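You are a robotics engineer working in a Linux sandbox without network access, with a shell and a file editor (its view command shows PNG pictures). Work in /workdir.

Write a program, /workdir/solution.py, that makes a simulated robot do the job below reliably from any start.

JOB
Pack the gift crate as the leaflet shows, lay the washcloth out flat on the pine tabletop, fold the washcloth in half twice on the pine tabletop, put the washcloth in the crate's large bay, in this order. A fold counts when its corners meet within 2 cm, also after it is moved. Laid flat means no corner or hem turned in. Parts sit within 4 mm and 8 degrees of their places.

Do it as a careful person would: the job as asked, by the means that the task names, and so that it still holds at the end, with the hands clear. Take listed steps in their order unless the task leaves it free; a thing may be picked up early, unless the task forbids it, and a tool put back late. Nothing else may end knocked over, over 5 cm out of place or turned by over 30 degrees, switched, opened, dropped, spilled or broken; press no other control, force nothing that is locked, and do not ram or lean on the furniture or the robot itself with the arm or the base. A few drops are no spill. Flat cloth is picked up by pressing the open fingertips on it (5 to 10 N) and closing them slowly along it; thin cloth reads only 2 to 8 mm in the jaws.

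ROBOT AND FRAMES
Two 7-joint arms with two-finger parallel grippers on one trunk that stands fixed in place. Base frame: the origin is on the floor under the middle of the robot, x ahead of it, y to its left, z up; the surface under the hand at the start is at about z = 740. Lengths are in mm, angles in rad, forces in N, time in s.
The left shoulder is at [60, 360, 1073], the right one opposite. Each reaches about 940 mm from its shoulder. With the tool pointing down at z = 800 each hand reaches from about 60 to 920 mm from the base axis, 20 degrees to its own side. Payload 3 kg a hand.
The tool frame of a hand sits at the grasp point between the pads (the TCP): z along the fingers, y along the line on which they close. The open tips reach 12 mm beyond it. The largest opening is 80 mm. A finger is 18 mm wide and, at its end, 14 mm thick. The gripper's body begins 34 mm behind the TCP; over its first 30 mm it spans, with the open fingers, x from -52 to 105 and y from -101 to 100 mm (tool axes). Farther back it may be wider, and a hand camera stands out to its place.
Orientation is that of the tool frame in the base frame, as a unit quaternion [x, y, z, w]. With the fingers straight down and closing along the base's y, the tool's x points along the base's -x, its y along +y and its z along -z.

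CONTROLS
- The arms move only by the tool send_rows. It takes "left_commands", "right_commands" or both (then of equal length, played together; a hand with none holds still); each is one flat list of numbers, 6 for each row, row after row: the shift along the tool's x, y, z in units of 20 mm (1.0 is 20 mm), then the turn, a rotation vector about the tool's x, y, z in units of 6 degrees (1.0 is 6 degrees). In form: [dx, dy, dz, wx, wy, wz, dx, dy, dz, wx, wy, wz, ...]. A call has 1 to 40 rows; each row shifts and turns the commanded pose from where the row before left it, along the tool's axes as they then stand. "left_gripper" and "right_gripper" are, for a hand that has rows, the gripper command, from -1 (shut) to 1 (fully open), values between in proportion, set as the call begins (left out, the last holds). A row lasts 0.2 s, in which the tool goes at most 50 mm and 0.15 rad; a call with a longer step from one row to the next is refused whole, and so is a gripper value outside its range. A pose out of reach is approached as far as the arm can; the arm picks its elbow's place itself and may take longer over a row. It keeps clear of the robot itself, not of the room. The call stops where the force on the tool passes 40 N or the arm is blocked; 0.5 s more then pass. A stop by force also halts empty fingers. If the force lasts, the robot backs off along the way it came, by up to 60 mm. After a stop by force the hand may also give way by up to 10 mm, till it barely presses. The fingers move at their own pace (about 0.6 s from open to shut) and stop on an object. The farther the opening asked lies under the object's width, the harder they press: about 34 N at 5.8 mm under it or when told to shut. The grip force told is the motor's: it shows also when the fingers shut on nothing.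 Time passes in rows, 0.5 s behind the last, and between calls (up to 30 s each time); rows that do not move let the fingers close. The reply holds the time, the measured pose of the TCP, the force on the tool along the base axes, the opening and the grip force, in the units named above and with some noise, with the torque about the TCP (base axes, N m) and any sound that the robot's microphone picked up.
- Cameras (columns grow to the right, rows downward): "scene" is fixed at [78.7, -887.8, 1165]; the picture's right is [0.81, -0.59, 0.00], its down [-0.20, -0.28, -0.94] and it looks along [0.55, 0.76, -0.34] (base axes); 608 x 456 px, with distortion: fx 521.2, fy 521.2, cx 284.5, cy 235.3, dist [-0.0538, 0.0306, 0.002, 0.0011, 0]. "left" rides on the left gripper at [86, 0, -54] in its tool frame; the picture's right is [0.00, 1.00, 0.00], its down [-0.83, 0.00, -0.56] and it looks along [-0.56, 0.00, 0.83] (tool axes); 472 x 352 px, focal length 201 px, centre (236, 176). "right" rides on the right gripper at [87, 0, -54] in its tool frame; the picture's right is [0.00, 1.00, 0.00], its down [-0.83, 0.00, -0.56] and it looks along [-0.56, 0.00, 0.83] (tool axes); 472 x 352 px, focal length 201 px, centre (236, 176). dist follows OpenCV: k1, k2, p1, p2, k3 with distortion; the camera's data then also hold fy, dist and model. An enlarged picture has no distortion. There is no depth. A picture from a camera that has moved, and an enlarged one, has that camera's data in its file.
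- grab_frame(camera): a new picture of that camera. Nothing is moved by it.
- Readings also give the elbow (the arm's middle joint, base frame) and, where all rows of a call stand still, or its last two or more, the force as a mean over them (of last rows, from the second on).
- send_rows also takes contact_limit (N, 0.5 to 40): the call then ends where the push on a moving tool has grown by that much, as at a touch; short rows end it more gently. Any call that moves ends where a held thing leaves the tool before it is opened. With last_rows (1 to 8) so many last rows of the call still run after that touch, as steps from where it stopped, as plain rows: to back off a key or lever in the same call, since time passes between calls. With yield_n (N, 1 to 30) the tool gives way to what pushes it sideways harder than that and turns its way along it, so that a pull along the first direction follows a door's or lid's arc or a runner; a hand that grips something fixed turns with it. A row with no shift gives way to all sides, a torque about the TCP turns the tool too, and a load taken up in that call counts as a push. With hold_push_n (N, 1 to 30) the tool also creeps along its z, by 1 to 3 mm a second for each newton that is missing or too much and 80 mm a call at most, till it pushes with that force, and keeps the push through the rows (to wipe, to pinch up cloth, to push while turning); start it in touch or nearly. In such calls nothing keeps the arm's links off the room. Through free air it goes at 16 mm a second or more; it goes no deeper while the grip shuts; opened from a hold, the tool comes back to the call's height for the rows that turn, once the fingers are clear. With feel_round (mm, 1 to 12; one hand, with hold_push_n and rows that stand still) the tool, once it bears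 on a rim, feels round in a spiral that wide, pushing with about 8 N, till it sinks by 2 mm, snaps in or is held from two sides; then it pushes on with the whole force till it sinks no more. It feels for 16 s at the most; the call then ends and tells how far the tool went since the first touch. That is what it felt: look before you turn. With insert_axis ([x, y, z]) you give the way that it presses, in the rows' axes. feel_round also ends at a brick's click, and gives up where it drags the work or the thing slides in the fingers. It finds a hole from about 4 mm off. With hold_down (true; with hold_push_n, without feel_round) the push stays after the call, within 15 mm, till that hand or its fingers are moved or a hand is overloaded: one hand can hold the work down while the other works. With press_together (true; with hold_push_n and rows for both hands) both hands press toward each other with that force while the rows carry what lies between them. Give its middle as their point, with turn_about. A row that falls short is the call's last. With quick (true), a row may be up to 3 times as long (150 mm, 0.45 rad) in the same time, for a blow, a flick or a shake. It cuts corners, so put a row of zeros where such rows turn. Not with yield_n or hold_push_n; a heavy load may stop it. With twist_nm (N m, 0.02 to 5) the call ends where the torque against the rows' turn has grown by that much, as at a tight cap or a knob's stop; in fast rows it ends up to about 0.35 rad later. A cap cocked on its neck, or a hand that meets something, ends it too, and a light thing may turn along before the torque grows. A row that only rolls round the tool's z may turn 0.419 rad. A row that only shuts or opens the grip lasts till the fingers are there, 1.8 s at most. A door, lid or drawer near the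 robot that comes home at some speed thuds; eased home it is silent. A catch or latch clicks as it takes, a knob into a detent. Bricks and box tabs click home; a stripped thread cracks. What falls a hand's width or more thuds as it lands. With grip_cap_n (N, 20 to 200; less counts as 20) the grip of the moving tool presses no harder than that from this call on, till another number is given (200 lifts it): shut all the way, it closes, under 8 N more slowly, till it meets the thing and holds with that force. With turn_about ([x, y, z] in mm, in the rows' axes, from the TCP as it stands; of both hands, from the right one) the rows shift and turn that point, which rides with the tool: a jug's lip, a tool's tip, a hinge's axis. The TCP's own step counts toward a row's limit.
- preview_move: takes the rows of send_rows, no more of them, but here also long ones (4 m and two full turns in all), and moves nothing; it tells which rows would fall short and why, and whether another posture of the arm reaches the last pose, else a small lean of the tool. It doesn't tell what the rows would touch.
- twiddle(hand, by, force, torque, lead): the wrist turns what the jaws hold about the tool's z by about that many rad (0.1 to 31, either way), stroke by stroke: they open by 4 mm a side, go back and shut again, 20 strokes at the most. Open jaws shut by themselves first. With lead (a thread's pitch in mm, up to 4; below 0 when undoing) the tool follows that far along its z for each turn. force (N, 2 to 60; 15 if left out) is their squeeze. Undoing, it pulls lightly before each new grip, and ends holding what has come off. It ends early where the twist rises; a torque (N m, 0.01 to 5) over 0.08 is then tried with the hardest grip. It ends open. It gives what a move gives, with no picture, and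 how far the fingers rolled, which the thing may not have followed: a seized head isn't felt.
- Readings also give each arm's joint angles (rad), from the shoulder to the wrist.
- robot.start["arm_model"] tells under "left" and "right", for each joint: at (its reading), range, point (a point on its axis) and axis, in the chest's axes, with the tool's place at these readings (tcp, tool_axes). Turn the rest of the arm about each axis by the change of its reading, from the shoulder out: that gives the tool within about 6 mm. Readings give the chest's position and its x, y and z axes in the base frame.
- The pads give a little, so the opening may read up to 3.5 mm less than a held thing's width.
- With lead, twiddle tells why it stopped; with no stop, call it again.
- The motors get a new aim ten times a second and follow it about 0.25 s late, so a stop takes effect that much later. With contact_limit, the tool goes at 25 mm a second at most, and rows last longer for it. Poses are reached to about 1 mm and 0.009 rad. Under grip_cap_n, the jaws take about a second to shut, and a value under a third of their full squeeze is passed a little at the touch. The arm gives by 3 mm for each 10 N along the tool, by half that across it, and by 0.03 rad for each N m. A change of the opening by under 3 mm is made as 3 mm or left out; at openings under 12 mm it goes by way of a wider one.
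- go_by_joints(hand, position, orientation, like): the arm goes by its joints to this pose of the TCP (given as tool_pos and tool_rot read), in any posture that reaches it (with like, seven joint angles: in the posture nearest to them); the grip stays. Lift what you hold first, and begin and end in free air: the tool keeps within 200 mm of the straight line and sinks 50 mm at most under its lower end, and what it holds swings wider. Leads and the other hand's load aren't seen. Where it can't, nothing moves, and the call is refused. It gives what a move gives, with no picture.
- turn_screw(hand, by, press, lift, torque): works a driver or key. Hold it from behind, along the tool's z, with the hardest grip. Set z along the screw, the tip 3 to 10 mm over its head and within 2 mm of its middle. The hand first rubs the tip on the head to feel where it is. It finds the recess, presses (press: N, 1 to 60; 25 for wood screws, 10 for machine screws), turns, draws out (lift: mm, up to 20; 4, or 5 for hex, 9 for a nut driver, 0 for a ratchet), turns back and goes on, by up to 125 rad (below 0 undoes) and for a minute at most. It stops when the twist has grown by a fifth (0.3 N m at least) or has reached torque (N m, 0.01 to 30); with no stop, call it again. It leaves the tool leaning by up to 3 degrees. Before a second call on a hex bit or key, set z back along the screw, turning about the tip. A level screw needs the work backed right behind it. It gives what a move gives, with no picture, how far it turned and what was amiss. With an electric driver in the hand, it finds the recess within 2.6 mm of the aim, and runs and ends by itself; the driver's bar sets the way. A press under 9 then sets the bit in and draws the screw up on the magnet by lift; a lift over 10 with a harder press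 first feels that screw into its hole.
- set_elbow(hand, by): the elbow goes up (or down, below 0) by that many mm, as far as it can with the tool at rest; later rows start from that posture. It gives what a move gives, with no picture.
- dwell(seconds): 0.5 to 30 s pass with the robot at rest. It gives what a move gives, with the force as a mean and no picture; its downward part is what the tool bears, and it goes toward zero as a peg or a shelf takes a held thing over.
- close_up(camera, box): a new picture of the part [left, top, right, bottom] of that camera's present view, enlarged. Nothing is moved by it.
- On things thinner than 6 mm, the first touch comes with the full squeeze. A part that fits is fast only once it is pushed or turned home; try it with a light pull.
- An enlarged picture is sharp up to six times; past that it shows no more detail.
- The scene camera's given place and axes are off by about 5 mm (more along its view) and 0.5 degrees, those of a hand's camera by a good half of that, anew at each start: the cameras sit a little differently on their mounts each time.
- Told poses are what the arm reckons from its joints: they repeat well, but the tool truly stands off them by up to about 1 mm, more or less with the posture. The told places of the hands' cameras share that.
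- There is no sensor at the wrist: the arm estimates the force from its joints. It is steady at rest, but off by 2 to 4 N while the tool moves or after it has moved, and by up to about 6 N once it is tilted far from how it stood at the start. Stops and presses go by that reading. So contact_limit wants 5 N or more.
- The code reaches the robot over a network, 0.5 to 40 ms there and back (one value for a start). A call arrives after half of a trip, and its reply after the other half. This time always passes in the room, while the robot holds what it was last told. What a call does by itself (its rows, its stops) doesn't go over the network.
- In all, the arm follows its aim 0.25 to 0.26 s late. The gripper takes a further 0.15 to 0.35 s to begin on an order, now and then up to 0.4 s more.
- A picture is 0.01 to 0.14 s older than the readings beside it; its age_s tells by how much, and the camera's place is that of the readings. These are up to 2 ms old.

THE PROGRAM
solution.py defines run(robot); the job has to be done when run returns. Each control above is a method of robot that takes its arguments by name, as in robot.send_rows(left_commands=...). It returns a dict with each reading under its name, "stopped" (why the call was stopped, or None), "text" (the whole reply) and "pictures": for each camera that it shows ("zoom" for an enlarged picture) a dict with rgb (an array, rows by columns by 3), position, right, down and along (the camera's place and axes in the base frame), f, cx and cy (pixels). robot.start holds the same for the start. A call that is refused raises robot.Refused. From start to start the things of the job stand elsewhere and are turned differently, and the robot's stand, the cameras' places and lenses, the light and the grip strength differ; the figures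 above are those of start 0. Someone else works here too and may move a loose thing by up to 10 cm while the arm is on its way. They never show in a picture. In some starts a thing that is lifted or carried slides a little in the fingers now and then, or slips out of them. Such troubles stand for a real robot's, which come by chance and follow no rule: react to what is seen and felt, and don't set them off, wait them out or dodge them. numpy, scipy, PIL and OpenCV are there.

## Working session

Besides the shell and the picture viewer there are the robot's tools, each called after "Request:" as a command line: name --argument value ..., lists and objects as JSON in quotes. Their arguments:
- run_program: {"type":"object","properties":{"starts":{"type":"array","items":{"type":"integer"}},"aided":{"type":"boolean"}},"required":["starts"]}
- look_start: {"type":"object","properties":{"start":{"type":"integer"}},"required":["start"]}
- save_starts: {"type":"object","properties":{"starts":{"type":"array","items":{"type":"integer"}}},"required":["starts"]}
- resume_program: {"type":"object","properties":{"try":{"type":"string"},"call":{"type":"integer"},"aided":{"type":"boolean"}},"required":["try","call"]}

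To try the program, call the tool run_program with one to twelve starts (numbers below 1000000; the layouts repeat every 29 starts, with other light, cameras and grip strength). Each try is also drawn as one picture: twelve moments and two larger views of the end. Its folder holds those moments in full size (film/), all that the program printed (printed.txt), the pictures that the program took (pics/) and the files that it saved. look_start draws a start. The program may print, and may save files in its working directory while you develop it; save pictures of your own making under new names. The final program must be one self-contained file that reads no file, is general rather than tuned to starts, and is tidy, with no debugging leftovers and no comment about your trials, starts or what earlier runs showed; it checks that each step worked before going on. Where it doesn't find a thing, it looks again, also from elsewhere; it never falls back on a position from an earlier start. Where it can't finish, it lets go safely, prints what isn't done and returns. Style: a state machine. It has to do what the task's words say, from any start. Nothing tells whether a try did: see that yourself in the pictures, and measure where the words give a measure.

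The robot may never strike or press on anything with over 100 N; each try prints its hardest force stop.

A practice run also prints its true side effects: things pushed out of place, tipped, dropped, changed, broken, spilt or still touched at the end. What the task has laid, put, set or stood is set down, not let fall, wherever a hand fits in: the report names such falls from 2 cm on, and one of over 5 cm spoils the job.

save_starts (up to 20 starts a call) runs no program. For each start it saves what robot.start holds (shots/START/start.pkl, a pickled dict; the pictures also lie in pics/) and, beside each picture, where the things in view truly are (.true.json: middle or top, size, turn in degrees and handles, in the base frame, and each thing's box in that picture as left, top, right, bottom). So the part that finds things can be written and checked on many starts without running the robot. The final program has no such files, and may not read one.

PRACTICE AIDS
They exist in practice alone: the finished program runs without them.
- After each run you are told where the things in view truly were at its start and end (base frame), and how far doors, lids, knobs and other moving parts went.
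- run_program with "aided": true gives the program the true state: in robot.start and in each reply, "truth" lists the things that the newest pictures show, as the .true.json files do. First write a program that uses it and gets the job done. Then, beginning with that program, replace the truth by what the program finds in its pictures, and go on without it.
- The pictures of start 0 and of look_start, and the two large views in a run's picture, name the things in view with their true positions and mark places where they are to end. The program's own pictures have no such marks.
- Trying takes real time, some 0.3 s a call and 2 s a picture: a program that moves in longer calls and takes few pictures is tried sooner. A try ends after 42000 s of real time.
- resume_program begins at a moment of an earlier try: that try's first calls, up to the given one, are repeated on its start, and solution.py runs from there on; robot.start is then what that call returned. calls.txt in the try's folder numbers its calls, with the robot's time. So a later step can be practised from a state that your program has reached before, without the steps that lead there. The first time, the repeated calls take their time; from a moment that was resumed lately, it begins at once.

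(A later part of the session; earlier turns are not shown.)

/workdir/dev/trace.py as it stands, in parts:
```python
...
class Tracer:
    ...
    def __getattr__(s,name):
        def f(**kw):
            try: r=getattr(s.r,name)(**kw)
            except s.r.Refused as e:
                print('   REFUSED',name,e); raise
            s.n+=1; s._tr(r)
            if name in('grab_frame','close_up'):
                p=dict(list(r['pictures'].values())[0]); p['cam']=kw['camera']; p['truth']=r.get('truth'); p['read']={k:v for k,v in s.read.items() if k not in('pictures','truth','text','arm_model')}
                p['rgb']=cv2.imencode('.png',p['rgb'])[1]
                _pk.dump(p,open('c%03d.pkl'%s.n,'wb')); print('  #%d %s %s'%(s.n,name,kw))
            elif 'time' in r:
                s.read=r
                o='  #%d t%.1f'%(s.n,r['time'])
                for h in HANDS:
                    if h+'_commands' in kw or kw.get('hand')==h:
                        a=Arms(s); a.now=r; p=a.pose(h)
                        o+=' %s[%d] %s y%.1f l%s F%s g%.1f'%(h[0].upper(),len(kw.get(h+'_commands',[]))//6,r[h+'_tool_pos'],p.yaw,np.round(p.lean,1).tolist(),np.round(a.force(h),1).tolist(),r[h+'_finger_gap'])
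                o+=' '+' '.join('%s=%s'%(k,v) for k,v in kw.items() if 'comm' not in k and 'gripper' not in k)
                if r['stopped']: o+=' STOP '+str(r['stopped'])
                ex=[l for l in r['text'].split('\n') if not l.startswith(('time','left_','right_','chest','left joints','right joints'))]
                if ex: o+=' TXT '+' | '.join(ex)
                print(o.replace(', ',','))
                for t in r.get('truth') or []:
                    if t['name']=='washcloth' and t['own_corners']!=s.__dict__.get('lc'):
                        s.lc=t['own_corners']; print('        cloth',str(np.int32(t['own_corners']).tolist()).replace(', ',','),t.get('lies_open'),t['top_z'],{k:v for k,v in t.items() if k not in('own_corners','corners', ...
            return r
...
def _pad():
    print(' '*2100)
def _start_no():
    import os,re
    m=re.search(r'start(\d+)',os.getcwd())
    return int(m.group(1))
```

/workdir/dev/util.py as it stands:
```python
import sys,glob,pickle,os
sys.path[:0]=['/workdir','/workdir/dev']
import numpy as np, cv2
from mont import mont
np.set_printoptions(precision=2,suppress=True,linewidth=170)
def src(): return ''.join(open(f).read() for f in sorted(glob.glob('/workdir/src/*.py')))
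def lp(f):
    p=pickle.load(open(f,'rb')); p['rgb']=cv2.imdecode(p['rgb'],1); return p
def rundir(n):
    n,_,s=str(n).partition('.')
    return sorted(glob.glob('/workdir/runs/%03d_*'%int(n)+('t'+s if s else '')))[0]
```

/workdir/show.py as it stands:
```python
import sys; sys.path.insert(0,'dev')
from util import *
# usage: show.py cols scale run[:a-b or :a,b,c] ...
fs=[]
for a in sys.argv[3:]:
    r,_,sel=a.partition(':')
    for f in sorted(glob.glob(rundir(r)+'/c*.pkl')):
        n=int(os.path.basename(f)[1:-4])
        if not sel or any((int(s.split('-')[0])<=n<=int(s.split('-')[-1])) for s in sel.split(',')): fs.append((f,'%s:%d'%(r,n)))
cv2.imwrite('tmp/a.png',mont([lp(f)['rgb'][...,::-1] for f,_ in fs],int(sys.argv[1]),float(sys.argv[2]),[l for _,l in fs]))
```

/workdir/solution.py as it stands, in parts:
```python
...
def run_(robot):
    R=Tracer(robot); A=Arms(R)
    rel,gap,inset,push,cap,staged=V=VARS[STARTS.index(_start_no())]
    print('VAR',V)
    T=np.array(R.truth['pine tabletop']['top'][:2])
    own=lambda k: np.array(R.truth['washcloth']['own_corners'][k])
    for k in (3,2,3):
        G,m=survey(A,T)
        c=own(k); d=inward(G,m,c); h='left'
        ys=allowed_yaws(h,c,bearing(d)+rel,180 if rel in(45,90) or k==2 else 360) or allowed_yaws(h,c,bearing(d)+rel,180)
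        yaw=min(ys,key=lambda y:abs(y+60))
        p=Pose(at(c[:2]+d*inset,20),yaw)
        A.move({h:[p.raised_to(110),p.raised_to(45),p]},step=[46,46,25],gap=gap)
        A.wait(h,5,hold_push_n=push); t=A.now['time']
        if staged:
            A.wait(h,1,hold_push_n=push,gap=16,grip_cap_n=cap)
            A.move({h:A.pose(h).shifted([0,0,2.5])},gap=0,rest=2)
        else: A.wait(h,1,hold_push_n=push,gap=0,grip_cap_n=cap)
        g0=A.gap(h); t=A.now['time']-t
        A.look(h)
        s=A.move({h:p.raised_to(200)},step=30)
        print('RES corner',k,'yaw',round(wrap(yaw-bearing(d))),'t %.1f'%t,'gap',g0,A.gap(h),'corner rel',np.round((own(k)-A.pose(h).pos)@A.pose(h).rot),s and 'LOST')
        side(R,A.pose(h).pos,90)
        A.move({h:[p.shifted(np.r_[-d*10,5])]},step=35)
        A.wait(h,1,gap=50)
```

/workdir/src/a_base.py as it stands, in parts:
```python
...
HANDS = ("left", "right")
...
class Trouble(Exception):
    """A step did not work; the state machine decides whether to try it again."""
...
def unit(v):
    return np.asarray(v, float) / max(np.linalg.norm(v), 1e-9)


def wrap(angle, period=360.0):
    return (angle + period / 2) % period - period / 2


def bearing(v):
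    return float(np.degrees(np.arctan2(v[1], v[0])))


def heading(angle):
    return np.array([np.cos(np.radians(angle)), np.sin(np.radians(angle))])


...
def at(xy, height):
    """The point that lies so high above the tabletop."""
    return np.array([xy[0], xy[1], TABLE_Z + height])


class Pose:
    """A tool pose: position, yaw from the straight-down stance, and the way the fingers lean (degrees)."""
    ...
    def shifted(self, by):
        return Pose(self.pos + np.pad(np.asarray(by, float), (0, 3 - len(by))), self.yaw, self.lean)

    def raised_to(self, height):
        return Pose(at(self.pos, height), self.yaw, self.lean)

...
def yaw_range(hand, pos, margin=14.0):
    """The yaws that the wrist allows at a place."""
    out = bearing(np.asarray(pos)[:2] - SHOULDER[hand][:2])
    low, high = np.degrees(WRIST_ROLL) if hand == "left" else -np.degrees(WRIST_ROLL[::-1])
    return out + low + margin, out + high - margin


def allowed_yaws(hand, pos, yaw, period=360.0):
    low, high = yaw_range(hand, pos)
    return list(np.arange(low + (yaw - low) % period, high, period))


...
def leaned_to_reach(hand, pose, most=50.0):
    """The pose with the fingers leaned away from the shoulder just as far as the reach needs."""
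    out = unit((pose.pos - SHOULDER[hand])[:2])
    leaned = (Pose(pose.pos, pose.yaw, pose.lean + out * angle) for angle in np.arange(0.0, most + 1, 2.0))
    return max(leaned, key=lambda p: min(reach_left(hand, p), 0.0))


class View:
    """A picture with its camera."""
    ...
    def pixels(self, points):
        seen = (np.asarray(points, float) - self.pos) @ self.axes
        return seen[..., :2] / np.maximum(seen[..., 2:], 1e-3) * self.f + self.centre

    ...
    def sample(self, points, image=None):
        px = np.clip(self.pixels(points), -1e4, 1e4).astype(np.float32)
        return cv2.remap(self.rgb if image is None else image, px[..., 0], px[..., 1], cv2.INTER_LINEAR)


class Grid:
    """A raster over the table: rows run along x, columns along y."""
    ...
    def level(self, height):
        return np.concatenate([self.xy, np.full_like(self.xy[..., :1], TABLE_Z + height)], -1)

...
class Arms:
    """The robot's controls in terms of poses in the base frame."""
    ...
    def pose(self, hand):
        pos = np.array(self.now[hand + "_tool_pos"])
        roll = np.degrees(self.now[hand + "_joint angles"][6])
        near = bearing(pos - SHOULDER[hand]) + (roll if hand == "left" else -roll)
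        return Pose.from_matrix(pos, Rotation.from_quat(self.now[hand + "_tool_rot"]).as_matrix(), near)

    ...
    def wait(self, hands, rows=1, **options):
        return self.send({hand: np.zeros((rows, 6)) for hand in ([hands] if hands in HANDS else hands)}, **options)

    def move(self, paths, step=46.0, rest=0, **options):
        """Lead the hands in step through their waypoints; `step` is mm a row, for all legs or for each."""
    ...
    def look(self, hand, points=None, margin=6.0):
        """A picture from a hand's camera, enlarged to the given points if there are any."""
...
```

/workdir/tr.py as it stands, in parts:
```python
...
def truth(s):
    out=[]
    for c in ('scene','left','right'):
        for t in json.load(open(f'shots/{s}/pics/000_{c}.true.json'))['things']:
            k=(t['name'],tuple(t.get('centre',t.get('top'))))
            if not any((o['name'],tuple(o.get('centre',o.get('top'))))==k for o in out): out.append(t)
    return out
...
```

```bash
cd /workdir
cat > dev/xlib.py <<'E'

def purple(rgb):
    r,g,b=np.moveaxis(cv2.GaussianBlur(rgb,(0,0),0.7).astype(np.float32)+4,-1,0)
    return ((b>1.22*g)&(r>1.0*g)&(b>1.02*r)).astype(np.float32)
def must(s):
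    if s: raise Trouble(s)
def survey(A,T):
    p=leaned_to_reach('left',Pose(at(T+[-100,232],320),0,(-14,0)))
    must(A.move({'left':[A.pose('left').raised_to(max(120,A.pose('left').pos[2]-740)),p]},gap=80))
    G=Grid(T+[-330,20],T+[200,460])
    v=A.look('left',[at(T+[a,b],0) for a in(-310,150) for b in(30,440)])
    print('SURVEY',str(np.int32(A.robot.truth['washcloth']['own_corners']-np.r_[T,740]).tolist()).replace(', ',','),A.robot.truth['washcloth']['lies_open'],A.robot.truth['washcloth']['top_z'])
    return G,v.sample(G.level(3),purple(v.rgb))>0.5
def inward(G,m,c):
    d=G.xy-c[:2]; k=m&(np.linalg.norm(d,axis=-1)<40)
    return unit(d[k].mean(0))
def pinch(A,h,xy,yaw,gap=60,high=110,push=5,z=18,lean=(0,0)):
    p=leaned_to_reach(h,Pose(at(xy,z),yaw,lean))
    must(A.move({h:[p.raised_to(high),p.raised_to(z+25),p]},step=[46,46,25],gap=gap))
    A.wait(h,4,hold_push_n=push)
    A.wait(h,1,hold_push_n=push,gap=0)
    print('PINCH',A.gap(h))
    must(A.gap(h)<1 and 'empty')
    return p
def near_yaw(h,c,y,ref):
    lo,hi=yaw_range(h,c); return float(np.clip(ref+wrap(y-ref),lo,hi))
def side(R,c,r=190):
    v=View(R.start['pictures']['scene']); px=v.pixels(c); s=r*v.f/np.linalg.norm(c-v.pos)
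    try: R.close_up(camera='scene',box=[int(max(0,px[0]-s)),int(max(0,px[1]-s*.75)),int(min(607,px[0]+s)),int(min(455,px[1]+s*.75))])
    except R.Refused: pass
def run(robot):
    try: run_(robot)
    except Trouble as e: print('TROUBLE',e)
    finally: _pad()
def spread(A,R,T):
    own=lambda k: np.array(R.truth['washcloth']['own_corners'][k])
    G,m=survey(A,T)
    c=own(2); d=inward(G,m,c)
    yaw=min(allowed_yaws('left',c,bearing(-d)),key=abs)
    p=pinch(A,'left',c[:2]+d*28,yaw)
    q=Pose(at(T+[-215,125],22),-135)
    must(A.move({'left':[p.raised_to(50),q.raised_to(50),q]},step=30))
    A.wait('left',1,gap=60)
    A.move({'left':[q.shifted(np.r_[heading(-135)*10,30]),q.shifted(np.r_[heading(-135)*10,100])]})
    G,m=survey(A,T)
    a=own(2); da=inward(G,m,a); b=own(3); db=inward(G,m,b)
    pa=pinch(A,'right',a[:2]+da*28,near_yaw('right',a,bearing(da),45),high=140)
    pb=pinch(A,'left',b[:2]+db*28,near_yaw('left',b,bearing(db),-150),gap=66)
    def both(x,z,w): return {'right':leaned_to_reach('right',Pose(at(T+[x,232-w/2],z),55)),'left':leaned_to_reach('left',Pose(at(T+[x,232+w/2],z),-55))}
    def path(*L): return {h:[l[h] for l in L] for h in HANDS}
    must(A.move(path({'right':pa.raised_to(120),'left':pb.raised_to(120)},both(-150,340,235)),step=40))
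    A.move(both(-150,340,280),contact_limit=5)
    w=np.linalg.norm(A.pose('left').pos-A.pose('right').pos)-6; print('W',w)
    x=min(25,760-T[0])
    must(A.move(path(both(x,320,w),both(x,265,w),both(x-40,195,w),both(x-235,45,w),both(x-255,20,w)),step=[35,20,30,30,20]))
    A.wait(HANDS,1,gap=60)
    A.move({h:[A.pose(h).shifted([-8,0,25]),A.pose(h).shifted([-8,0,120])] for h in HANDS})
    A.move({'right':Pose(at(T+[-250,-350],250),45)})
    survey(A,T)
E
cat > dev/x3.py <<'E'
STARTS=[0,1,3,12,18,19,27,2,5,15]
VARS=[(.42,10,50,30),(.28,10,50,30),(.42,4,50,30),(.28,4,50,30),(.35,10,50,0),(.35,14,64,45),(.18,10,50,30),(.42,18,50,15),(.35,0,60,15),(.35,10,50,15)]
def fold(A,R,a,b,peak,inset,gap,lean,z=18,over=0):
    d=unit(b-a); L=np.linalg.norm(b-a)
    yaw=min(allowed_yaws('left',a,bearing(d)+90,180),key=lambda y:abs(y+20))
    p=pinch(A,'left',a+d*inset,yaw,gap=gap,z=z)
    A.look('left')
    s=a+d*inset; e=b-d*(12-over)
    P=lambda t,h,l: leaned_to_reach('left',Pose(at(s+(e-s)*t,h),yaw,-d*l))
    must(A.move({'left':[P(0.05,45,0),P(0.3,12+peak*L*0.85,0),P(0.5,12+peak*L,0)]},step=25))
    side(R,at((a+b)/2,50))
    must(A.move({'left':[P(0.7,12+peak*L*0.85,lean*.5),P(0.93,60+lean*.3,lean),P(1,max(z+10,lean*1.15),lean)]},step=25))
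    side(R,at((a+b)/2,50))
    A.wait('left',1,gap=30)
    q=A.pose('left')
    A.move({'left':[q.shifted(np.r_[d*25,15]),q.shifted(np.r_[d*35,80])]},step=25)
def run_(robot):
    R=Tracer(robot); A=Arms(R)
    peak,inset,gap,lean=V=VARS[STARTS.index(_start_no())]
    print('VAR',V)
    T=np.array(R.truth['pine tabletop']['top'][:2])
    own=lambda k: np.array(R.truth['washcloth']['own_corners'][k])
    spread(A,R,T)
    must(R.truth['washcloth']['lies_open']<0.85 and 'not flat')
    mid=lambda *k: np.mean([own(i)[:2] for i in k],0)
    fold(A,R,mid(0,1),mid(2,3),peak,inset,gap,lean)
    survey(A,T)
    must(max(np.linalg.norm(own(0)-own(3)),np.linalg.norm(own(1)-own(2)))>50 and 'bad fold')
    fold(A,R,mid(1,2)+[72,0],mid(0,3)+[72,0],peak,inset+4,gap+8,lean,z=24)
    survey(A,T); side(R,at(T+[-170,300],20))
E
cat src/a_base.py dev/trace.py dev/xlib.py dev/x3.py > solution.py
```

```text
(no output)
```

Request:
run_program --starts '[0,1,3,12,18,19,27,2,5,15]' --aided true

```text
start 0: the program ran to its end; ended at 63 s after 24 calls; force stops 0; side effects: none; picture: runs/008_start0/film.png
truly, at the start (base frame, mm): crate divider middle [552.0, -238.0, 771.0], turned -4.0 degrees; bubble bath bottle middle [559.0, -401.0, 782.0], turned -49.0 degrees; lip balm middle [371.0, -346.0, 769.0], turned 141.0 degrees; guest soap middle [638.0, -341.0, 760.0], turned -145.0 degrees; gift ball middle [451.0, -398.0, 765.0], turned 143.0 degrees; gift ball middle [539.0, -325.0, 765.0], turned 0.0 degrees; gift ball middle [400.0, -239.0, 765.0], turned -77.0 degrees; washcloth middle [616.0, 261.0, 759.0], its own corners [[591.0, 371.0, 743.0], [555.0, 265.0, 743.0], [688.0, 100.0, 743.0], [717.0, 313.0, 744.0]], 35% lying open; pine tabletop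 top [648.0, -10.0, 740.0], turned -90.0 degrees; crate's large bay top [492.0, -75.0, 745.0], turned -90.0 degrees; pine gift crate middle [556.0, -75.0, 760.0], turned -90.0 degrees; divider rest middle [552.0, -238.0, 749.0], turned -94.0 degrees; leaflet middle [832.0, -200.0, 873.0], turned -90.0 degrees; light switch rocker middle [934.0, -380.0, 1193.0], turned to 7.0 degrees (shut -7.0, open 7.0)
truly, at the end (base frame, mm): crate divider middle [552.0, -238.0, 771.0], turned -4.0 degrees; bubble bath bottle middle [559.0, -401.0, 782.0], turned -49.0 degrees; lip balm middle [371.0, -346.0, 769.0], turned 141.0 degrees; guest soap middle [638.0, -341.0, 760.0], turned -145.0 degrees; gift ball middle [451.0, -398.0, 765.0], turned 143.0 degrees; gift ball middle [539.0, -325.0, 765.0], turned 0.0 degrees; gift ball middle [400.0, -239.0, 765.0], turned -77.0 degrees; washcloth middle [496.0, 220.0, 745.0], its own corners [[629.0, 367.0, 743.0], [622.0, 70.0, 743.0], [421.0, 73.0, 767.0], [412.0, 365.0, 751.0]], 80% lying open; pine tabletop top [648.0, -10.0, 740.0], turned -90.0 degrees; crate's large bay top [492.0, -75.0, 745.0], turned -90.0 degrees; divider rest middle [552.0, -238.0, 749.0], turned -94.0 degrees; pine gift crate middle [556.0, -75.0, 760.0], turned -90.0 degrees
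truly, parts that move: light switch rocker turns from -7 (shut) to 7 (open) degrees: 7 at the start, 7 to 7 on the way, 7 at the end
 g60.3 
        cloth [[629,367,743],[622,70,743],[421,73,767],[412,365,751]] 0.8 767.0 
  #22 t59.9 R[11] [398.4,-359.7,990.3] y45.0 l[0.0,0.3] F[-0.5,-0.1,-0.1] g60.3 
  #23 t62.9 L[10] [548.6,222.5,1060.1] y-0.1 l[-14.2,0.4] F[-0.7,0.4,-2.1] g79.6 
  #24 close_up {'camera': 'left', 'box': [100, 2, 368, 251]}
SURVEY [[-19,377,3],[-26,80,3],[-227,83,27],[-236,375,11]] 0.8 767.0
TROUBLE not flat

start 1: the program ran to its end; ended at 58 s after 24 calls; force stops 0; side effects: none; picture: runs/008_start1/film.png
truly, at the start (base frame, mm): crate divider middle [414.0, -280.0, 771.0], turned -5.0 degrees; bubble bath bottle middle [516.0, -386.0, 782.0], turned 3.0 degrees; lip balm middle [576.0, -344.0, 769.0], turned 27.0 degrees; guest soap middle [610.0, -295.0, 760.0], turned -12.0 degrees; gift ball middle [362.0, -450.0, 765.0], turned -147.0 degrees; gift ball middle [578.0, -425.0, 765.0], turned -75.0 degrees; gift ball middle [360.0, -369.0, 765.0], turned -42.0 degrees; washcloth middle [561.0, 172.0, 758.0], its own corners [[558.0, 283.0, 743.0], [501.0, 186.0, 743.0], [591.0, 1.0, 743.0], [675.0, 207.0, 744.0]], 37% lying open; pine tabletop top [598.0, -60.0, 740.0], turned -90.0 degrees; crate's large bay top [442.0, -125.0, 745.0], turned -90.0 degrees; light switch rocker middle [884.0, -430.0, 1193.0], turned to 7.0 degrees (shut -7.0, open 7.0); leaflet middle [782.0, -250.0, 873.0], turned -90.0 degrees; divider rest middle [414.0, -280.0, 749.0], turned -95.0 degrees; pine gift crate middle [506.0, -125.0, 760.0], turned -90.0 degrees
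truly, at the end (base frame, mm): crate divider middle [414.0, -280.0, 771.0], turned -5.0 degrees; bubble bath bottle middle [516.0, -386.0, 782.0], turned 3.0 degrees; lip balm middle [576.0, -344.0, 769.0], turned 27.0 degrees; guest soap middle [610.0, -295.0, 760.0], turned -12.0 degrees; gift ball middle [362.0, -450.0, 765.0], turned -147.0 degrees; gift ball middle [578.0, -425.0, 765.0], turned -75.0 degrees; gift ball middle [360.0, -369.0, 765.0], turned -42.0 degrees; washcloth middle [457.0, 167.0, 747.0], its own corners [[597.0, 306.0, 743.0], [565.0, 12.0, 743.0], [385.0, 25.0, 756.0], [350.0, 307.0, 761.0]], 74% lying open; pine tabletop top [598.0, -60.0, 740.0], turned -90.0 degrees; crate's large bay top [442.0, -125.0, 745.0], turned -90.0 degrees; divider rest middle [414.0, -280.0, 749.0], turned -95.0 degrees; pine gift crate middle [506.0, -125.0, 760.0], turned -90.0 degrees
truly, parts that move: light switch rocker turns from -7 (shut) to 7 (open) degrees: 7 at the start, 7 to 7 on the way, 7 at the end
74 780.0 
  #22 t54.9 R[11] [346.0,-409.5,989.4] y44.8 l[-0.1,0.6] F[-0.1,0.7,0.4] g60.1 
        cloth [[597,306,743],[565,12,743],[385,25,756],[350,307,761]] 0.74 780.0 
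  #23 t57.9 L[10] [498.1,171.9,1060.2] y0.3 l[-13.8,0.3] F[-0.7,1.3,0.6] g80.0 
  #24 close_up {'camera': 'left', 'box': [101, 0, 371, 249]}
SURVEY [[-1,366,3],[-33,72,3],[-213,85,16],[-248,367,21]] 0.74 780.0
TROUBLE not flat

start 3: the program ran to its end; ended at 42 s after 17 calls; force stops 0; side effects: face cloth is still touched; picture: runs/008_start3/film.png
truly, at the start (base frame, mm): crate divider middle [529.0, -230.0, 771.0], turned -7.0 degrees; bubble bath bottle middle [531.0, -342.0, 782.0], turned -22.0 degrees; lip balm middle [394.0, -315.0, 769.0], turned -159.0 degrees; guest soap middle [633.0, -303.0, 760.0], turned -127.0 degrees; gift ball middle [382.0, -388.0, 765.0], turned -42.0 degrees; gift ball middle [607.0, -390.0, 765.0], turned 98.0 degrees; gift ball middle [460.0, -297.0, 765.0], turned -177.0 degrees; washcloth middle [537.0, 279.0, 758.0], its own corners [[522.0, 375.0, 743.0], [474.0, 275.0, 743.0], [621.0, 121.0, 743.0], [629.0, 342.0, 744.0]], 37% lying open; pine tabletop top [648.0, -10.0, 740.0], turned -90.0 degrees; crate's large bay top [492.0, -75.0, 745.0], turned -90.0 degrees; pine gift crate middle [556.0, -75.0, 760.0], turned -90.0 degrees; divider rest middle [529.0, -230.0, 749.0], turned -97.0 degrees; leaflet middle [832.0, -200.0, 873.0], turned -90.0 degrees
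truly, at the end (base frame, mm): crate divider middle [529.0, -230.0, 771.0], turned -7.0 degrees; bubble bath bottle middle [531.0, -342.0, 782.0], turned -22.0 degrees; lip balm middle [394.0, -315.0, 769.0], turned -159.0 degrees; gift ball middle [382.0, -388.0, 765.0], turned -42.0 degrees; gift ball middle [607.0, -390.0, 765.0], turned 98.0 degrees; gift ball middle [460.0, -297.0, 765.0], turned -177.0 degrees; washcloth middle [485.0, 213.0, 788.0], its own corners [[535.0, 343.0, 751.0], [449.0, 253.0, 743.0], [436.0, 85.0, 914.0], [594.0, 151.0, 743.0]], 30% lying open; pine tabletop top [648.0, -10.0, 740.0], turned -90.0 degrees; crate's large bay top [492.0, -75.0, 745.0], turned -90.0 degrees; pine gift crate middle [556.0, -75.0, 760.0], turned -90.0 degrees
ped in row 7 (left hand): the held thing left the tool; the commanded pose is now the measured one TXT stopped in row 7 (left hand): the held thing left the tool; the commanded pose is now the measured one
        cloth [[535,343,751],[449,253,743],[436,85,914],[594,151,743]] 0.3 918.0 
TROUBLE stopped in row 7 (left hand): the held thing left the tool; the commanded pose is now the measured one

start 12: the program ran to its end; ended at 56 s after 24 calls; force stops 0; side effects: none; picture: runs/008_start12/film.png
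truly, at the start (base frame, mm): crate divider middle [568.0, -225.0, 771.0], turned -1.0 degrees; bubble bath bottle middle [624.0, -306.0, 782.0], turned 64.0 degrees; lip balm middle [700.0, -259.0, 769.0], turned 155.0 degrees; guest soap middle [643.0, -392.0, 760.0], turned -131.0 degrees; gift ball middle [394.0, -367.0, 765.0], turned -89.0 degrees; gift ball middle [505.0, -313.0, 765.0], turned -57.0 degrees; gift ball middle [410.0, -291.0, 765.0], turned -54.0 degrees; washcloth middle [515.0, 276.0, 759.0], its own corners [[533.0, 366.0, 743.0], [453.0, 290.0, 743.0], [540.0, 103.0, 743.0], [623.0, 309.0, 745.0]], 36% lying open; pine tabletop top [648.0, -10.0, 740.0], turned -90.0 degrees; crate's large bay top [492.0, -75.0, 745.0], turned -90.0 degrees; pine gift crate middle [556.0, -75.0, 760.0], turned -90.0 degrees; divider rest middle [568.0, -225.0, 749.0], turned -91.0 degrees; leaflet middle [832.0, -200.0, 873.0], turned -90.0 degrees
truly, at the end (base frame, mm): crate divider middle [568.0, -225.0, 771.0], turned -1.0 degrees; bubble bath bottle middle [624.0, -306.0, 782.0], turned 64.0 degrees; lip balm middle [700.0, -259.0, 769.0], turned 155.0 degrees; guest soap middle [643.0, -392.0, 760.0], turned -131.0 degrees; gift ball middle [394.0, -367.0, 765.0], turned -89.0 degrees; gift ball middle [505.0, -313.0, 765.0], turned -57.0 degrees; gift ball middle [410.0, -291.0, 765.0], turned -54.0 degrees; washcloth middle [499.0, 216.0, 746.0], its own corners [[642.0, 354.0, 743.0], [599.0, 77.0, 743.0], [421.0, 76.0, 764.0], [430.0, 363.0, 751.0]], 78% lying open; pine tabletop top [648.0, -10.0, 740.0], turned -90.0 degrees; crate's large bay top [492.0, -75.0, 745.0], turned -90.0 degrees; divider rest middle [568.0, -225.0, 749.0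], turned -91.0 degrees; pine gift crate middle [556.0, -75.0, 760.0], turned -90.0 degrees
.9] g59.9 
        cloth [[642,354,743],[599,77,743],[421,76,764],[430,363,751]] 0.78 779.0 
  #22 t53.0 R[11] [397.7,-360.4,990.3] y44.8 l[0.2,0.1] F[1.0,1.5,2.6] g59.9 
  #23 t56.2 L[10] [548.0,222.7,1060.5] y0.3 l[-13.9,0.1] F[-0.1,1.3,-0.1] g79.9 
  #24 close_up {'camera': 'left', 'box': [101, 1, 370, 250]}
SURVEY [[-6,364,3],[-49,87,3],[-227,86,24],[-218,373,11]] 0.78 779.0
TROUBLE not flat

start 18: the program ran to its end; ended at 78 s after 36 calls; force stops 0; side effects: none; picture: runs/008_start18/film.png
truly, at the start (base frame, mm): crate divider middle [550.0, -233.0, 771.0], turned 3.0 degrees; bubble bath bottle middle [541.0, -388.0, 782.0], turned -124.0 degrees; lip balm middle [548.0, -289.0, 769.0], turned 47.0 degrees; guest soap middle [626.0, -349.0, 760.0], turned -175.0 degrees; gift ball middle [404.0, -381.0, 765.0], turned 165.0 degrees; gift ball middle [648.0, -421.0, 765.0], turned 108.0 degrees; gift ball middle [402.0, -274.0, 765.0], turned -47.0 degrees; washcloth middle [590.0, 250.0, 759.0], its own corners [[563.0, 345.0, 743.0], [525.0, 239.0, 743.0], [696.0, 108.0, 743.0], [680.0, 326.0, 744.0]], 39% lying open; pine tabletop top [648.0, -10.0, 740.0], turned -90.0 degrees; crate's large bay top [492.0, -75.0, 745.0], turned -90.0 degrees; divider rest middle [550.0, -233.0, 749.0], turned -87.0 degrees; pine gift crate middle [556.0, -75.0, 760.0], turned -90.0 degrees
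truly, at the end (base frame, mm): crate divider middle [550.0, -233.0, 771.0], turned 3.0 degrees; bubble bath bottle middle [541.0, -388.0, 782.0], turned -124.0 degrees; lip balm middle [548.0, -289.0, 769.0], turned 47.0 degrees; guest soap middle [626.0, -349.0, 760.0], turned -175.0 degrees; gift ball middle [404.0, -381.0, 765.0], turned 165.0 degrees; gift ball middle [648.0, -421.0, 765.0], turned 108.0 degrees; gift ball middle [402.0, -274.0, 765.0], turned -47.0 degrees; washcloth middle [439.0, 220.0, 748.0], its own corners [[388.0, 370.0, 748.0], [501.0, 170.0, 758.0], [344.0, 86.0, 743.0], [373.0, 361.0, 746.0]], 48% lying open; pine tabletop top [648.0, -10.0, 740.0], turned -90.0 degrees; crate's large bay top [492.0, -75.0, 745.0], turned -90.0 degrees; divider rest middle [550.0, -233.0, 749.0], turned -87.0 degrees; pine gift crate middle [556.0, -75.0, 760.0], turned -90.0 degrees
6.0 
  #34 t74.7 L[5] [361.5,220.4,847.3] y-94.5 l[0.2,-0.3] F[2.0,-0.4,-2.1] g30.2 
        cloth [[388,370,748],[501,170,758],[344,86,743],[373,361,746]] 0.48 776.0 
  #35 t78.1 L[14] [548.6,221.2,1060.1] y0.0 l[-14.2,0.3] F[-0.2,1.6,-0.4] g79.9 
  #36 close_up {'camera': 'left', 'box': [102, 2, 369, 251]}
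SURVEY [[-260,380,8],[-147,180,18],[-304,96,3],[-275,371,6]] 0.48 776.0
TROUBLE bad fold

start 19: the program ran to its end; ended at 58 s after 24 calls; force stops 0; side effects: none; picture: runs/008_start19/film.png
truly, at the start (base frame, mm): crate divider middle [555.0, -279.0, 771.0], turned 2.0 degrees; bubble bath bottle middle [670.0, -378.0, 782.0], turned -34.0 degrees; lip balm middle [590.0, -462.0, 769.0], turned -118.0 degrees; guest soap middle [591.0, -394.0, 760.0], turned -118.0 degrees; gift ball middle [406.0, -326.0, 765.0], turned -111.0 degrees; gift ball middle [513.0, -360.0, 765.0], turned -90.0 degrees; gift ball middle [427.0, -423.0, 765.0], turned 38.0 degrees; washcloth middle [569.0, 198.0, 759.0], its own corners [[593.0, 291.0, 743.0], [508.0, 222.0, 743.0], [576.0, 22.0, 743.0], [677.0, 213.0, 743.0]], 37% lying open; pine tabletop top [648.0, -60.0, 740.0], turned -90.0 degrees; crate's large bay top [492.0, -125.0, 745.0], turned -90.0 degrees; divider rest middle [555.0, -279.0, 749.0], turned -88.0 degrees; pine gift crate middle [556.0, -125.0, 760.0], turned -90.0 degrees; leaflet middle [832.0, -250.0, 873.0], turned -90.0 degrees; light switch rocker middle [934.0, -430.0, 1193.0], turned to 7.0 degrees (shut -7.0, open 7.0)
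truly, at the end (base frame, mm): crate divider middle [555.0, -279.0, 771.0], turned 2.0 degrees; bubble bath bottle middle [670.0, -378.0, 782.0], turned -34.0 degrees; lip balm middle [590.0, -462.0, 769.0], turned -118.0 degrees; guest soap middle [591.0, -394.0, 760.0], turned -118.0 degrees; gift ball middle [406.0, -326.0, 765.0], turned -111.0 degrees; gift ball middle [513.0, -360.0, 765.0], turned -90.0 degrees; gift ball middle [427.0, -423.0, 765.0], turned 38.0 degrees; washcloth middle [512.0, 162.0, 747.0], its own corners [[672.0, 289.0, 743.0], [614.0, -3.0, 743.0], [416.0, 32.0, 770.0], [399.0, 311.0, 765.0]], 80% lying open; pine tabletop top [648.0, -60.0, 740.0], turned -90.0 degrees; crate's large bay top [492.0, -125.0, 745.0], turned -90.0 degrees; divider rest middle [555.0, -279.0, 749.0], turned -88.0 degrees; pine gift crate middle [556.0, -125.0, 760.0], turned -90.0 degrees
truly, parts that move: light switch rocker turns from -7 (shut) to 7 (open) degrees: 7 at the start, 7 to 7 on the way, 7 at the end
 0.8 779.0 
  #22 t54.8 R[11] [399.5,-409.4,990.4] y45.2 l[0.0,0.0] F[0.0,1.4,0.9] g60.0 
        cloth [[672,289,743],[614,-3,743],[416,32,770],[399,311,765]] 0.8 779.0 
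  #23 t57.7 L[10] [548.4,172.5,1060.3] y0.1 l[-13.9,-0.0] F[-2.4,-1.6,0.4] g80.0 
  #24 close_up {'camera': 'left', 'box': [103, 1, 372, 250]}
SURVEY [[24,349,3],[-34,57,3],[-232,92,30],[-249,371,25]] 0.8 779.0
TROUBLE not flat

start 27: the program ran to its end; ended at 58 s after 24 calls; force stops 1, the hardest at 40 N; side effects: none; picture: runs/008_start27/film.png
truly, at the start (base frame, mm): crate divider middle [502.0, -273.0, 771.0], turned 4.0 degrees; bubble bath bottle middle [611.0, -360.0, 782.0], turned 179.0 degrees; lip balm middle [704.0, -447.0, 769.0], turned -43.0 degrees; guest soap middle [661.0, -307.0, 760.0], turned 17.0 degrees; gift ball middle [462.0, -361.0, 765.0], turned -88.0 degrees; gift ball middle [394.0, -448.0, 765.0], turned -77.0 degrees; gift ball middle [496.0, -441.0, 765.0], turned -67.0 degrees; washcloth middle [566.0, 202.0, 758.0], its own corners [[545.0, 289.0, 743.0], [504.0, 195.0, 743.0], [666.0, 57.0, 743.0], [658.0, 274.0, 744.0]], 36% lying open; pine tabletop top [648.0, -60.0, 740.0], turned -90.0 degrees; crate's large bay top [492.0, -125.0, 745.0], turned -90.0 degrees; divider rest middle [502.0, -273.0, 749.0], turned -86.0 degrees; pine gift crate middle [556.0, -125.0, 760.0], turned -90.0 degrees; leaflet middle [832.0, -250.0, 873.0], turned -90.0 degrees; light switch rocker middle [934.0, -430.0, 1193.0], turned to 7.0 degrees (shut -7.0, open 7.0)
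truly, at the end (base frame, mm): crate divider middle [502.0, -273.0, 771.0], turned 4.0 degrees; bubble bath bottle middle [611.0, -360.0, 782.0], turned 179.0 degrees; lip balm middle [704.0, -447.0, 769.0], turned -43.0 degrees; guest soap middle [661.0, -307.0, 760.0], turned 17.0 degrees; gift ball middle [462.0, -361.0, 765.0], turned -88.0 degrees; gift ball middle [394.0, -448.0, 765.0], turned -77.0 degrees; gift ball middle [496.0, -441.0, 765.0], turned -67.0 degrees; washcloth middle [581.0, 289.0, 751.0], its own corners [[666.0, 368.0, 743.0], [590.0, 201.0, 743.0], [655.0, 407.0, 709.0], [398.0, 296.0, 755.0]], 41% lying open; pine tabletop top [648.0, -60.0, 740.0], turned -90.0 degrees; crate's large bay top [492.0, -125.0, 745.0], turned -90.0 degrees; divider rest middle [502.0, -273.0, 749.0], turned -86.0 degrees; pine gift crate middle [556.0, -125.0, 760.0], turned -90.0 degrees
truly, parts that move: light switch rocker turns from -7 (shut) to 7 (open) degrees: 7 at the start, 7 to 7 on the way, 7 at the end
0.41 786.0 
  #22 t55.2 R[10] [398.3,-409.2,988.8] y45.1 l[0.2,0.3] F[-0.5,0.2,-0.7] g59.7  TXT stops so far: 1,the hardest at 40 N
  #23 t58.1 L[10] [547.9,172.0,1060.1] y0.2 l[-13.6,0.1] F[0.6,-0.1,0.4] g79.7  TXT stops so far: 1,the hardest at 40 N
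  #24 close_up {'camera': 'left', 'box': [101, 0, 372, 249]}
SURVEY [[18,428,3],[-58,261,3],[7,467,-31],[-250,356,15]] 0.41 786.0
TROUBLE not flat

start 2: the program ran to its end; ended at 55 s after 24 calls; force stops 0; side effects: none; picture: runs/008_start2/film.png
truly, at the start (base frame, mm): crate divider middle [647.0, -170.0, 771.0], turned 1.0 degrees; bubble bath bottle middle [792.0, -260.0, 782.0], turned 146.0 degrees; lip balm middle [718.0, -333.0, 769.0], turned 89.0 degrees; guest soap middle [709.0, -268.0, 760.0], turned 25.0 degrees; gift ball middle [494.0, -235.0, 765.0], turned -117.0 degrees; gift ball middle [583.0, -364.0, 765.0], turned -78.0 degrees; gift ball middle [509.0, -315.0, 765.0], turned 4.0 degrees; washcloth middle [645.0, 304.0, 759.0], its own corners [[634.0, 399.0, 743.0], [580.0, 305.0, 743.0], [721.0, 145.0, 743.0], [745.0, 359.0, 746.0]], 37% lying open; pine tabletop top [748.0, 40.0, 740.0], turned -90.0 degrees; crate's large bay top [592.0, -25.0, 745.0], turned -90.0 degrees; divider rest middle [647.0, -170.0, 749.0], turned -89.0 degrees; pine gift crate middle [656.0, -25.0, 760.0], turned -90.0 degrees; leaflet middle [932.0, -150.0, 873.0], turned -90.0 degrees
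truly, at the end (base frame, mm): crate divider middle [647.0, -170.0, 771.0], turned 1.0 degrees; bubble bath bottle middle [792.0, -260.0, 782.0], turned 146.0 degrees; lip balm middle [718.0, -333.0, 769.0], turned 89.0 degrees; guest soap middle [709.0, -268.0, 760.0], turned 25.0 degrees; gift ball middle [494.0, -235.0, 765.0], turned -117.0 degrees; gift ball middle [583.0, -364.0, 765.0], turned -78.0 degrees; gift ball middle [509.0, -315.0, 765.0], turned 4.0 degrees; washcloth middle [595.0, 260.0, 746.0], its own corners [[753.0, 386.0, 743.0], [699.0, 94.0, 743.0], [487.0, 134.0, 765.0], [457.0, 405.0, 748.0]], 84% lying open; pine tabletop top [748.0, 40.0, 740.0], turned -90.0 degrees; crate's large bay top [592.0, -25.0, 745.0], turned -90.0 degrees; divider rest middle [647.0, -170.0, 749.0], turned -89.0 degrees; pine gift crate middle [656.0, -25.0, 760.0], turned -90.0 degrees
3] g59.5 
        cloth [[753,386,743],[699,94,743],[487,134,765],[457,405,748]] 0.84 779.0 
  #22 t52.5 R[11] [497.4,-309.4,988.9] y45.0 l[0.3,0.2] F[0.0,0.9,-1.0] g59.5 
  #23 t55.4 L[10] [648.6,272.3,1059.7] y-0.0 l[-14.2,0.3] F[-2.1,0.7,-0.1] g80.1 
  #24 close_up {'camera': 'left', 'box': [101, 3, 369, 251]}
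SURVEY [[5,346,3],[-49,54,3],[-261,94,25],[-291,365,8]] 0.84 779.0
TROUBLE not flat

start 5: the program ran to its end; ended at 56 s after 24 calls; force stops 0; side effects: none; picture: runs/008_start5/film.png
truly, at the start (base frame, mm): crate divider middle [604.0, -137.0, 771.0], turned -4.0 degrees; bubble bath bottle middle [545.0, -300.0, 782.0], turned 22.0 degrees; lip balm middle [567.0, -235.0, 769.0], turned -47.0 degrees; guest soap middle [626.0, -233.0, 760.0], turned -128.0 degrees; gift ball middle [450.0, -268.0, 765.0], turned 36.0 degrees; gift ball middle [732.0, -239.0, 765.0], turned 100.0 degrees; gift ball middle [444.0, -142.0, 765.0], turned 90.0 degrees; washcloth middle [586.0, 372.0, 759.0], its own corners [[573.0, 469.0, 744.0], [524.0, 377.0, 743.0], [639.0, 209.0, 743.0], [686.0, 432.0, 747.0]], 36% lying open; pine tabletop top [698.0, 90.0, 740.0], turned -90.0 degrees; crate's large bay top [541.0, 25.0, 745.0], turned -90.0 degrees; divider rest middle [604.0, -137.0, 749.0], turned -94.0 degrees; leaflet middle [882.0, -100.0, 873.0], turned -90.0 degrees; pine gift crate middle [606.0, 25.0, 760.0], turned -90.0 degrees; light switch rocker middle [984.0, -280.0, 1193.0], turned to 7.0 degrees (shut -7.0, open 7.0)
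truly, at the end (base frame, mm): crate divider middle [604.0, -137.0, 771.0], turned -4.0 degrees; bubble bath bottle middle [545.0, -300.0, 782.0], turned 22.0 degrees; lip balm middle [567.0, -235.0, 769.0], turned -47.0 degrees; guest soap middle [626.0, -233.0, 760.0], turned -128.0 degrees; gift ball middle [450.0, -268.0, 765.0], turned 36.0 degrees; gift ball middle [732.0, -239.0, 765.0], turned 100.0 degrees; gift ball middle [444.0, -142.0, 765.0], turned 90.0 degrees; washcloth middle [541.0, 314.0, 748.0], its own corners [[630.0, 468.0, 743.0], [690.0, 179.0, 743.0], [457.0, 178.0, 772.0], [455.0, 462.0, 773.0]], 75% lying open; pine tabletop top [698.0, 90.0, 740.0], turned -90.0 degrees; crate's large bay top [541.0, 25.0, 745.0], turned -90.0 degrees; divider rest middle [604.0, -137.0, 749.0], turned -94.0 degrees; pine gift crate middle [606.0, 25.0, 760.0], turned -90.0 degrees
truly, parts that move: light switch rocker turns from -7 (shut) to 7 (open) degrees: 7 at the start, 7 to 7 on the way, 7 at the end
 g59.5 
        cloth [[630,468,743],[690,179,743],[457,178,772],[455,462,773]] 0.75 773.0 
  #22 t52.6 R[11] [446.1,-259.9,989.8] y44.9 l[0.0,0.3] F[0.8,1.8,-0.2] g59.5 
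  #23 t55.6 L[10] [598.0,321.4,1060.1] y0.0 l[-14.1,0.2] F[0.7,-1.1,-2.7] g80.0 
  #24 close_up {'camera': 'left', 'box': [102, 2, 371, 250]}
SURVEY [[-68,378,3],[-8,89,3],[-241,88,32],[-243,372,33]] 0.75 773.0
TROUBLE not flat

start 15: the program ran to its end; ended at 80 s after 36 calls; force stops 0; side effects: none; picture: runs/008_start15/film.png
truly, at the start (base frame, mm): crate divider middle [701.0, -72.0, 771.0], turned -6.0 degrees; bubble bath bottle middle [739.0, -204.0, 782.0], turned 50.0 degrees; lip balm middle [652.0, -136.0, 769.0], turned -178.0 degrees; guest soap middle [831.0, -220.0, 760.0], turned 45.0 degrees; gift ball middle [540.0, -236.0, 765.0], turned -83.0 degrees; gift ball middle [660.0, -220.0, 765.0], turned -6.0 degrees; gift ball middle [823.0, -139.0, 765.0], turned -85.0 degrees; washcloth middle [686.0, 403.0, 759.0], its own corners [[700.0, 491.0, 743.0], [626.0, 417.0, 743.0], [715.0, 228.0, 743.0], [791.0, 433.0, 744.0]], 37% lying open; pine tabletop top [798.0, 140.0, 740.0], turned -90.0 degrees; crate's large bay top [641.0, 75.0, 745.0], turned -90.0 degrees; divider rest middle [701.0, -72.0, 749.0], turned -96.0 degrees; pine gift crate middle [706.0, 75.0, 760.0], turned -90.0 degrees; leaflet middle [982.0, -50.0, 873.0], turned -90.0 degrees
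truly, at the end (base frame, mm): crate divider middle [701.0, -72.0, 771.0], turned -6.0 degrees; bubble bath bottle middle [739.0, -204.0, 782.0], turned 50.0 degrees; lip balm middle [652.0, -136.0, 769.0], turned -178.0 degrees; guest soap middle [831.0, -220.0, 760.0], turned 45.0 degrees; gift ball middle [540.0, -236.0, 765.0], turned -83.0 degrees; gift ball middle [660.0, -220.0, 765.0], turned -6.0 degrees; gift ball middle [823.0, -139.0, 765.0], turned -85.0 degrees; washcloth middle [536.0, 371.0, 746.0], its own corners [[489.0, 524.0, 749.0], [590.0, 324.0, 759.0], [474.0, 236.0, 689.0], [484.0, 520.0, 744.0]], 47% lying open; pine tabletop top [798.0, 140.0, 740.0], turned -90.0 degrees; crate's large bay top [641.0, 75.0, 745.0], turned -90.0 degrees; divider rest middle [701.0, -72.0, 749.0], turned -96.0 degrees; pine gift crate middle [706.0, 75.0, 760.0], turned -90.0 degrees
 
  #34 t75.5 L[5] [451.7,382.2,848.0] y-98.7 l[14.7,-2.4] F[0.4,-0.1,-0.8] g29.5 
        cloth [[489,524,749],[590,324,759],[474,236,689],[484,520,744]] 0.47 772.0 
  #35 t79.5 L[17] [697.9,372.3,1061.2] y0.3 l[-13.8,-0.0] F[0.7,0.8,0.4] g79.9 
  #36 close_up {'camera': 'left', 'box': [103, 0, 372, 250]}
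SURVEY [[-309,384,9],[-208,184,19],[-324,96,-51],[-314,380,4]] 0.47 772.0
TROUBLE bad fold
```

```bash
cd /workdir; for s in 0 1 3 12 18 19 27 2 5 15; do d=runs/008_start$s; echo $d $(grep -e VAR -e PINCH -e '^W' $d/printed.txt | cut -c1-30); grep -e SURVEY -e TROUBLE $d/printed.txt | tail -n +3| cut -c1-200; done
```

```text
runs/008_start0 VAR (0.42, 10, 50, 30) PINCH 6.5 PINCH 4.7 PINCH 3.4 W 237.60075944052394
SURVEY [[-19,377,3],[-26,80,3],[-227,83,27],[-236,375,11]] 0.8 767.0
TROUBLE not flat
runs/008_start1 VAR (0.28, 10, 50, 30) PINCH 4.8 PINCH 4.8 PINCH 4.3 W 228.8057920921032
SURVEY [[-1,366,3],[-33,72,3],[-213,85,16],[-248,367,21]] 0.74 780.0
TROUBLE not flat
runs/008_start3 VAR (0.42, 4, 50, 30) PINCH 4.8 PINCH 4.8 PINCH 8.2
TROUBLE stopped in row 7 (left hand): the held thing left the tool; the commanded pose is now the measured one
runs/008_start12 VAR (0.28, 4, 50, 30) PINCH 4.8 PINCH 4.8 PINCH 3.7 W 238.9013270686788
SURVEY [[-6,364,3],[-49,87,3],[-227,86,24],[-218,373,11]] 0.78 779.0
TROUBLE not flat
runs/008_start18 VAR (0.35, 10, 50, 0) PINCH 4.6 PINCH 4.6 PINCH 7.6 W 237.10596455044046 PINCH 4.3
SURVEY [[9,357,3],[-29,63,3],[-245,95,8],[-283,365,14]] 0.9 767.0
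SURVEY [[-260,380,8],[-147,180,18],[-304,96,3],[-275,371,6]] 0.48 776.0
TROUBLE bad fold
runs/008_start19 VAR (0.35, 14, 64, 45) PINCH 4.5 PINCH 4.5 PINCH 3.3 W 228.60419859840533
SURVEY [[24,349,3],[-34,57,3],[-232,92,30],[-249,371,25]] 0.8 779.0
TROUBLE not flat
runs/008_start27 VAR (0.18, 10, 50, 30) PINCH 8.1 PINCH 23.5 PINCH 4.3 W 273.9017327563372
SURVEY [[18,428,3],[-58,261,3],[7,467,-31],[-250,356,15]] 0.41 786.0
TROUBLE not flat
runs/008_start2 VAR (0.42, 18, 50, 15) PINCH 4.5 PINCH 4.5 PINCH 3.1 W 227.50027837242504
SURVEY [[5,346,3],[-49,54,3],[-261,94,25],[-291,365,8]] 0.84 779.0
TROUBLE not flat
runs/008_start5 VAR (0.35, 0, 60, 15) PINCH 4.5 PINCH 4.5 PINCH 3.2 W 238.20904979136216
SURVEY [[-68,378,3],[-8,89,3],[-241,88,32],[-243,372,33]] 0.75 773.0
TROUBLE not flat
runs/008_start15 VAR (0.35, 10, 50, 15) PINCH 5.9 PINCH 4.8 PINCH 4.3 W 237.1023241353319 PINCH 5.6
SURVEY [[-36,345,3],[-85,53,3],[-320,100,-63],[-327,378,-8]] 0.9 751.0
SURVEY [[-309,384,9],[-208,184,19],[-324,96,-51],[-314,380,4]] 0.47 772.0
TROUBLE bad fold
```

```bash
cd /workdir; grep -A1 -E '#(17|18|19|20|21) ' runs/008_start0/printed.txt | cut -c1-190;  grep -A1 -E '#(9|1[0-3]) ' runs/008_start27/printed.txt | cut -c1-190; python3 show.py 6 0.52 8.{0,1,12,19,2,5}:24 8.{18,15}:24-40 8.27:10 8.3:10
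```

```text
  #17 t45.7 L[21] [498.3,339.2,1077.1] y-54.8 l[-0.4,0.3] F[-0.5,-2.2,-1.1] g2.3 R[21] [498.9,104.1,1077.2] y54.9 l[-0.4,-0.2] F[-1.9,2.6,-0.9] g4.4 
        cloth [[492,357,821],[522,106,856],[486,84,1083],[486,359,1064]] 0.15 1090.0 
  #18 t46.9 L[1] [498.4,344.1,1078.7] y-54.8 l[-0.2,-0.3] F[-1.3,-2.4,-0.6] g2.3 R[1] [498.3,100.5,1079.3] y55.3 l[-0.2,0.1] F[-1.8,5.5,0.2] g4.7 contact_limit=5 STOP stopped in row 1 (right
        cloth [[516,348,824],[534,97,860],[485,81,1086],[487,362,1064]] 0.15 1093.0 
--
  #19 t52.0 L[23] [422.7,343.4,767.3] y-54.9 l[0.8,0.5] F[5.4,-2.0,19.0] g2.6 R[23] [421.0,102.9,759.6] y54.8 l[0.4,-0.0] F[0.4,4.2,2.2] g4.4 
        cloth [[638,364,743],[621,67,743],[408,83,766],[413,363,751]] 0.74 775.0 
  #20 t55.1 L[1] [422.5,342.8,770.4] y-54.9 l[0.6,0.2] F[0.2,-0.4,0.4] g59.5 R[1] [420.2,101.9,758.6] y54.6 l[0.3,0.0] F[-0.7,0.8,0.3] g60.3 
        cloth [[627,368,743],[622,70,743],[428,79,773],[407,358,757]] 0.77 775.0 
  #21 t57.1 L[4] [412.2,343.8,879.5] y-54.9 l[0.2,0.4] F[-1.2,1.0,-0.8] g59.5 R[4] [412.0,102.2,878.4] y54.6 l[0.3,0.0] F[-1.2,1.5,-0.9] g60.3 
        cloth [[629,367,743],[622,70,743],[421,73,767],[412,365,751]] 0.8 767.0 
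  #9 t23.2 L[19] [547.9,171.4,1061.3] y0.2 l[-14.3,0.1] F[0.4,0.3,0.5] g79.7 
  #10 close_up {'camera': 'left', 'box': [103, 2, 370, 251]}
SURVEY [[-86,331,4],[-164,270,3],[-241,116,16],[0,249,5]] 0.33 791.0
  #11 t26.9 R[15] [431.9,69.4,758.9] y26.8 l[0.0,0.0] F[0.0,1.1,0.9] g59.9 
  #12 t28.2 R[4] [432.2,68.8,752.6] y26.7 l[0.0,0.0] F[-0.3,0.8,1.2] g59.9 hold_push_n=5
  #13 t29.4 R[1] [433.4,67.8,752.7] y26.7 l[-0.1,-0.0] F[-0.9,1.4,-1.3] g23.5 hold_push_n=5 STOP stopped in row 1 (right hand): the force on the tool passed its limit at 40 N (the readings a
        cloth [[562,271,743],[484,210,743],[411,51,754],[648,189,745]] 0.33 791.0 
```

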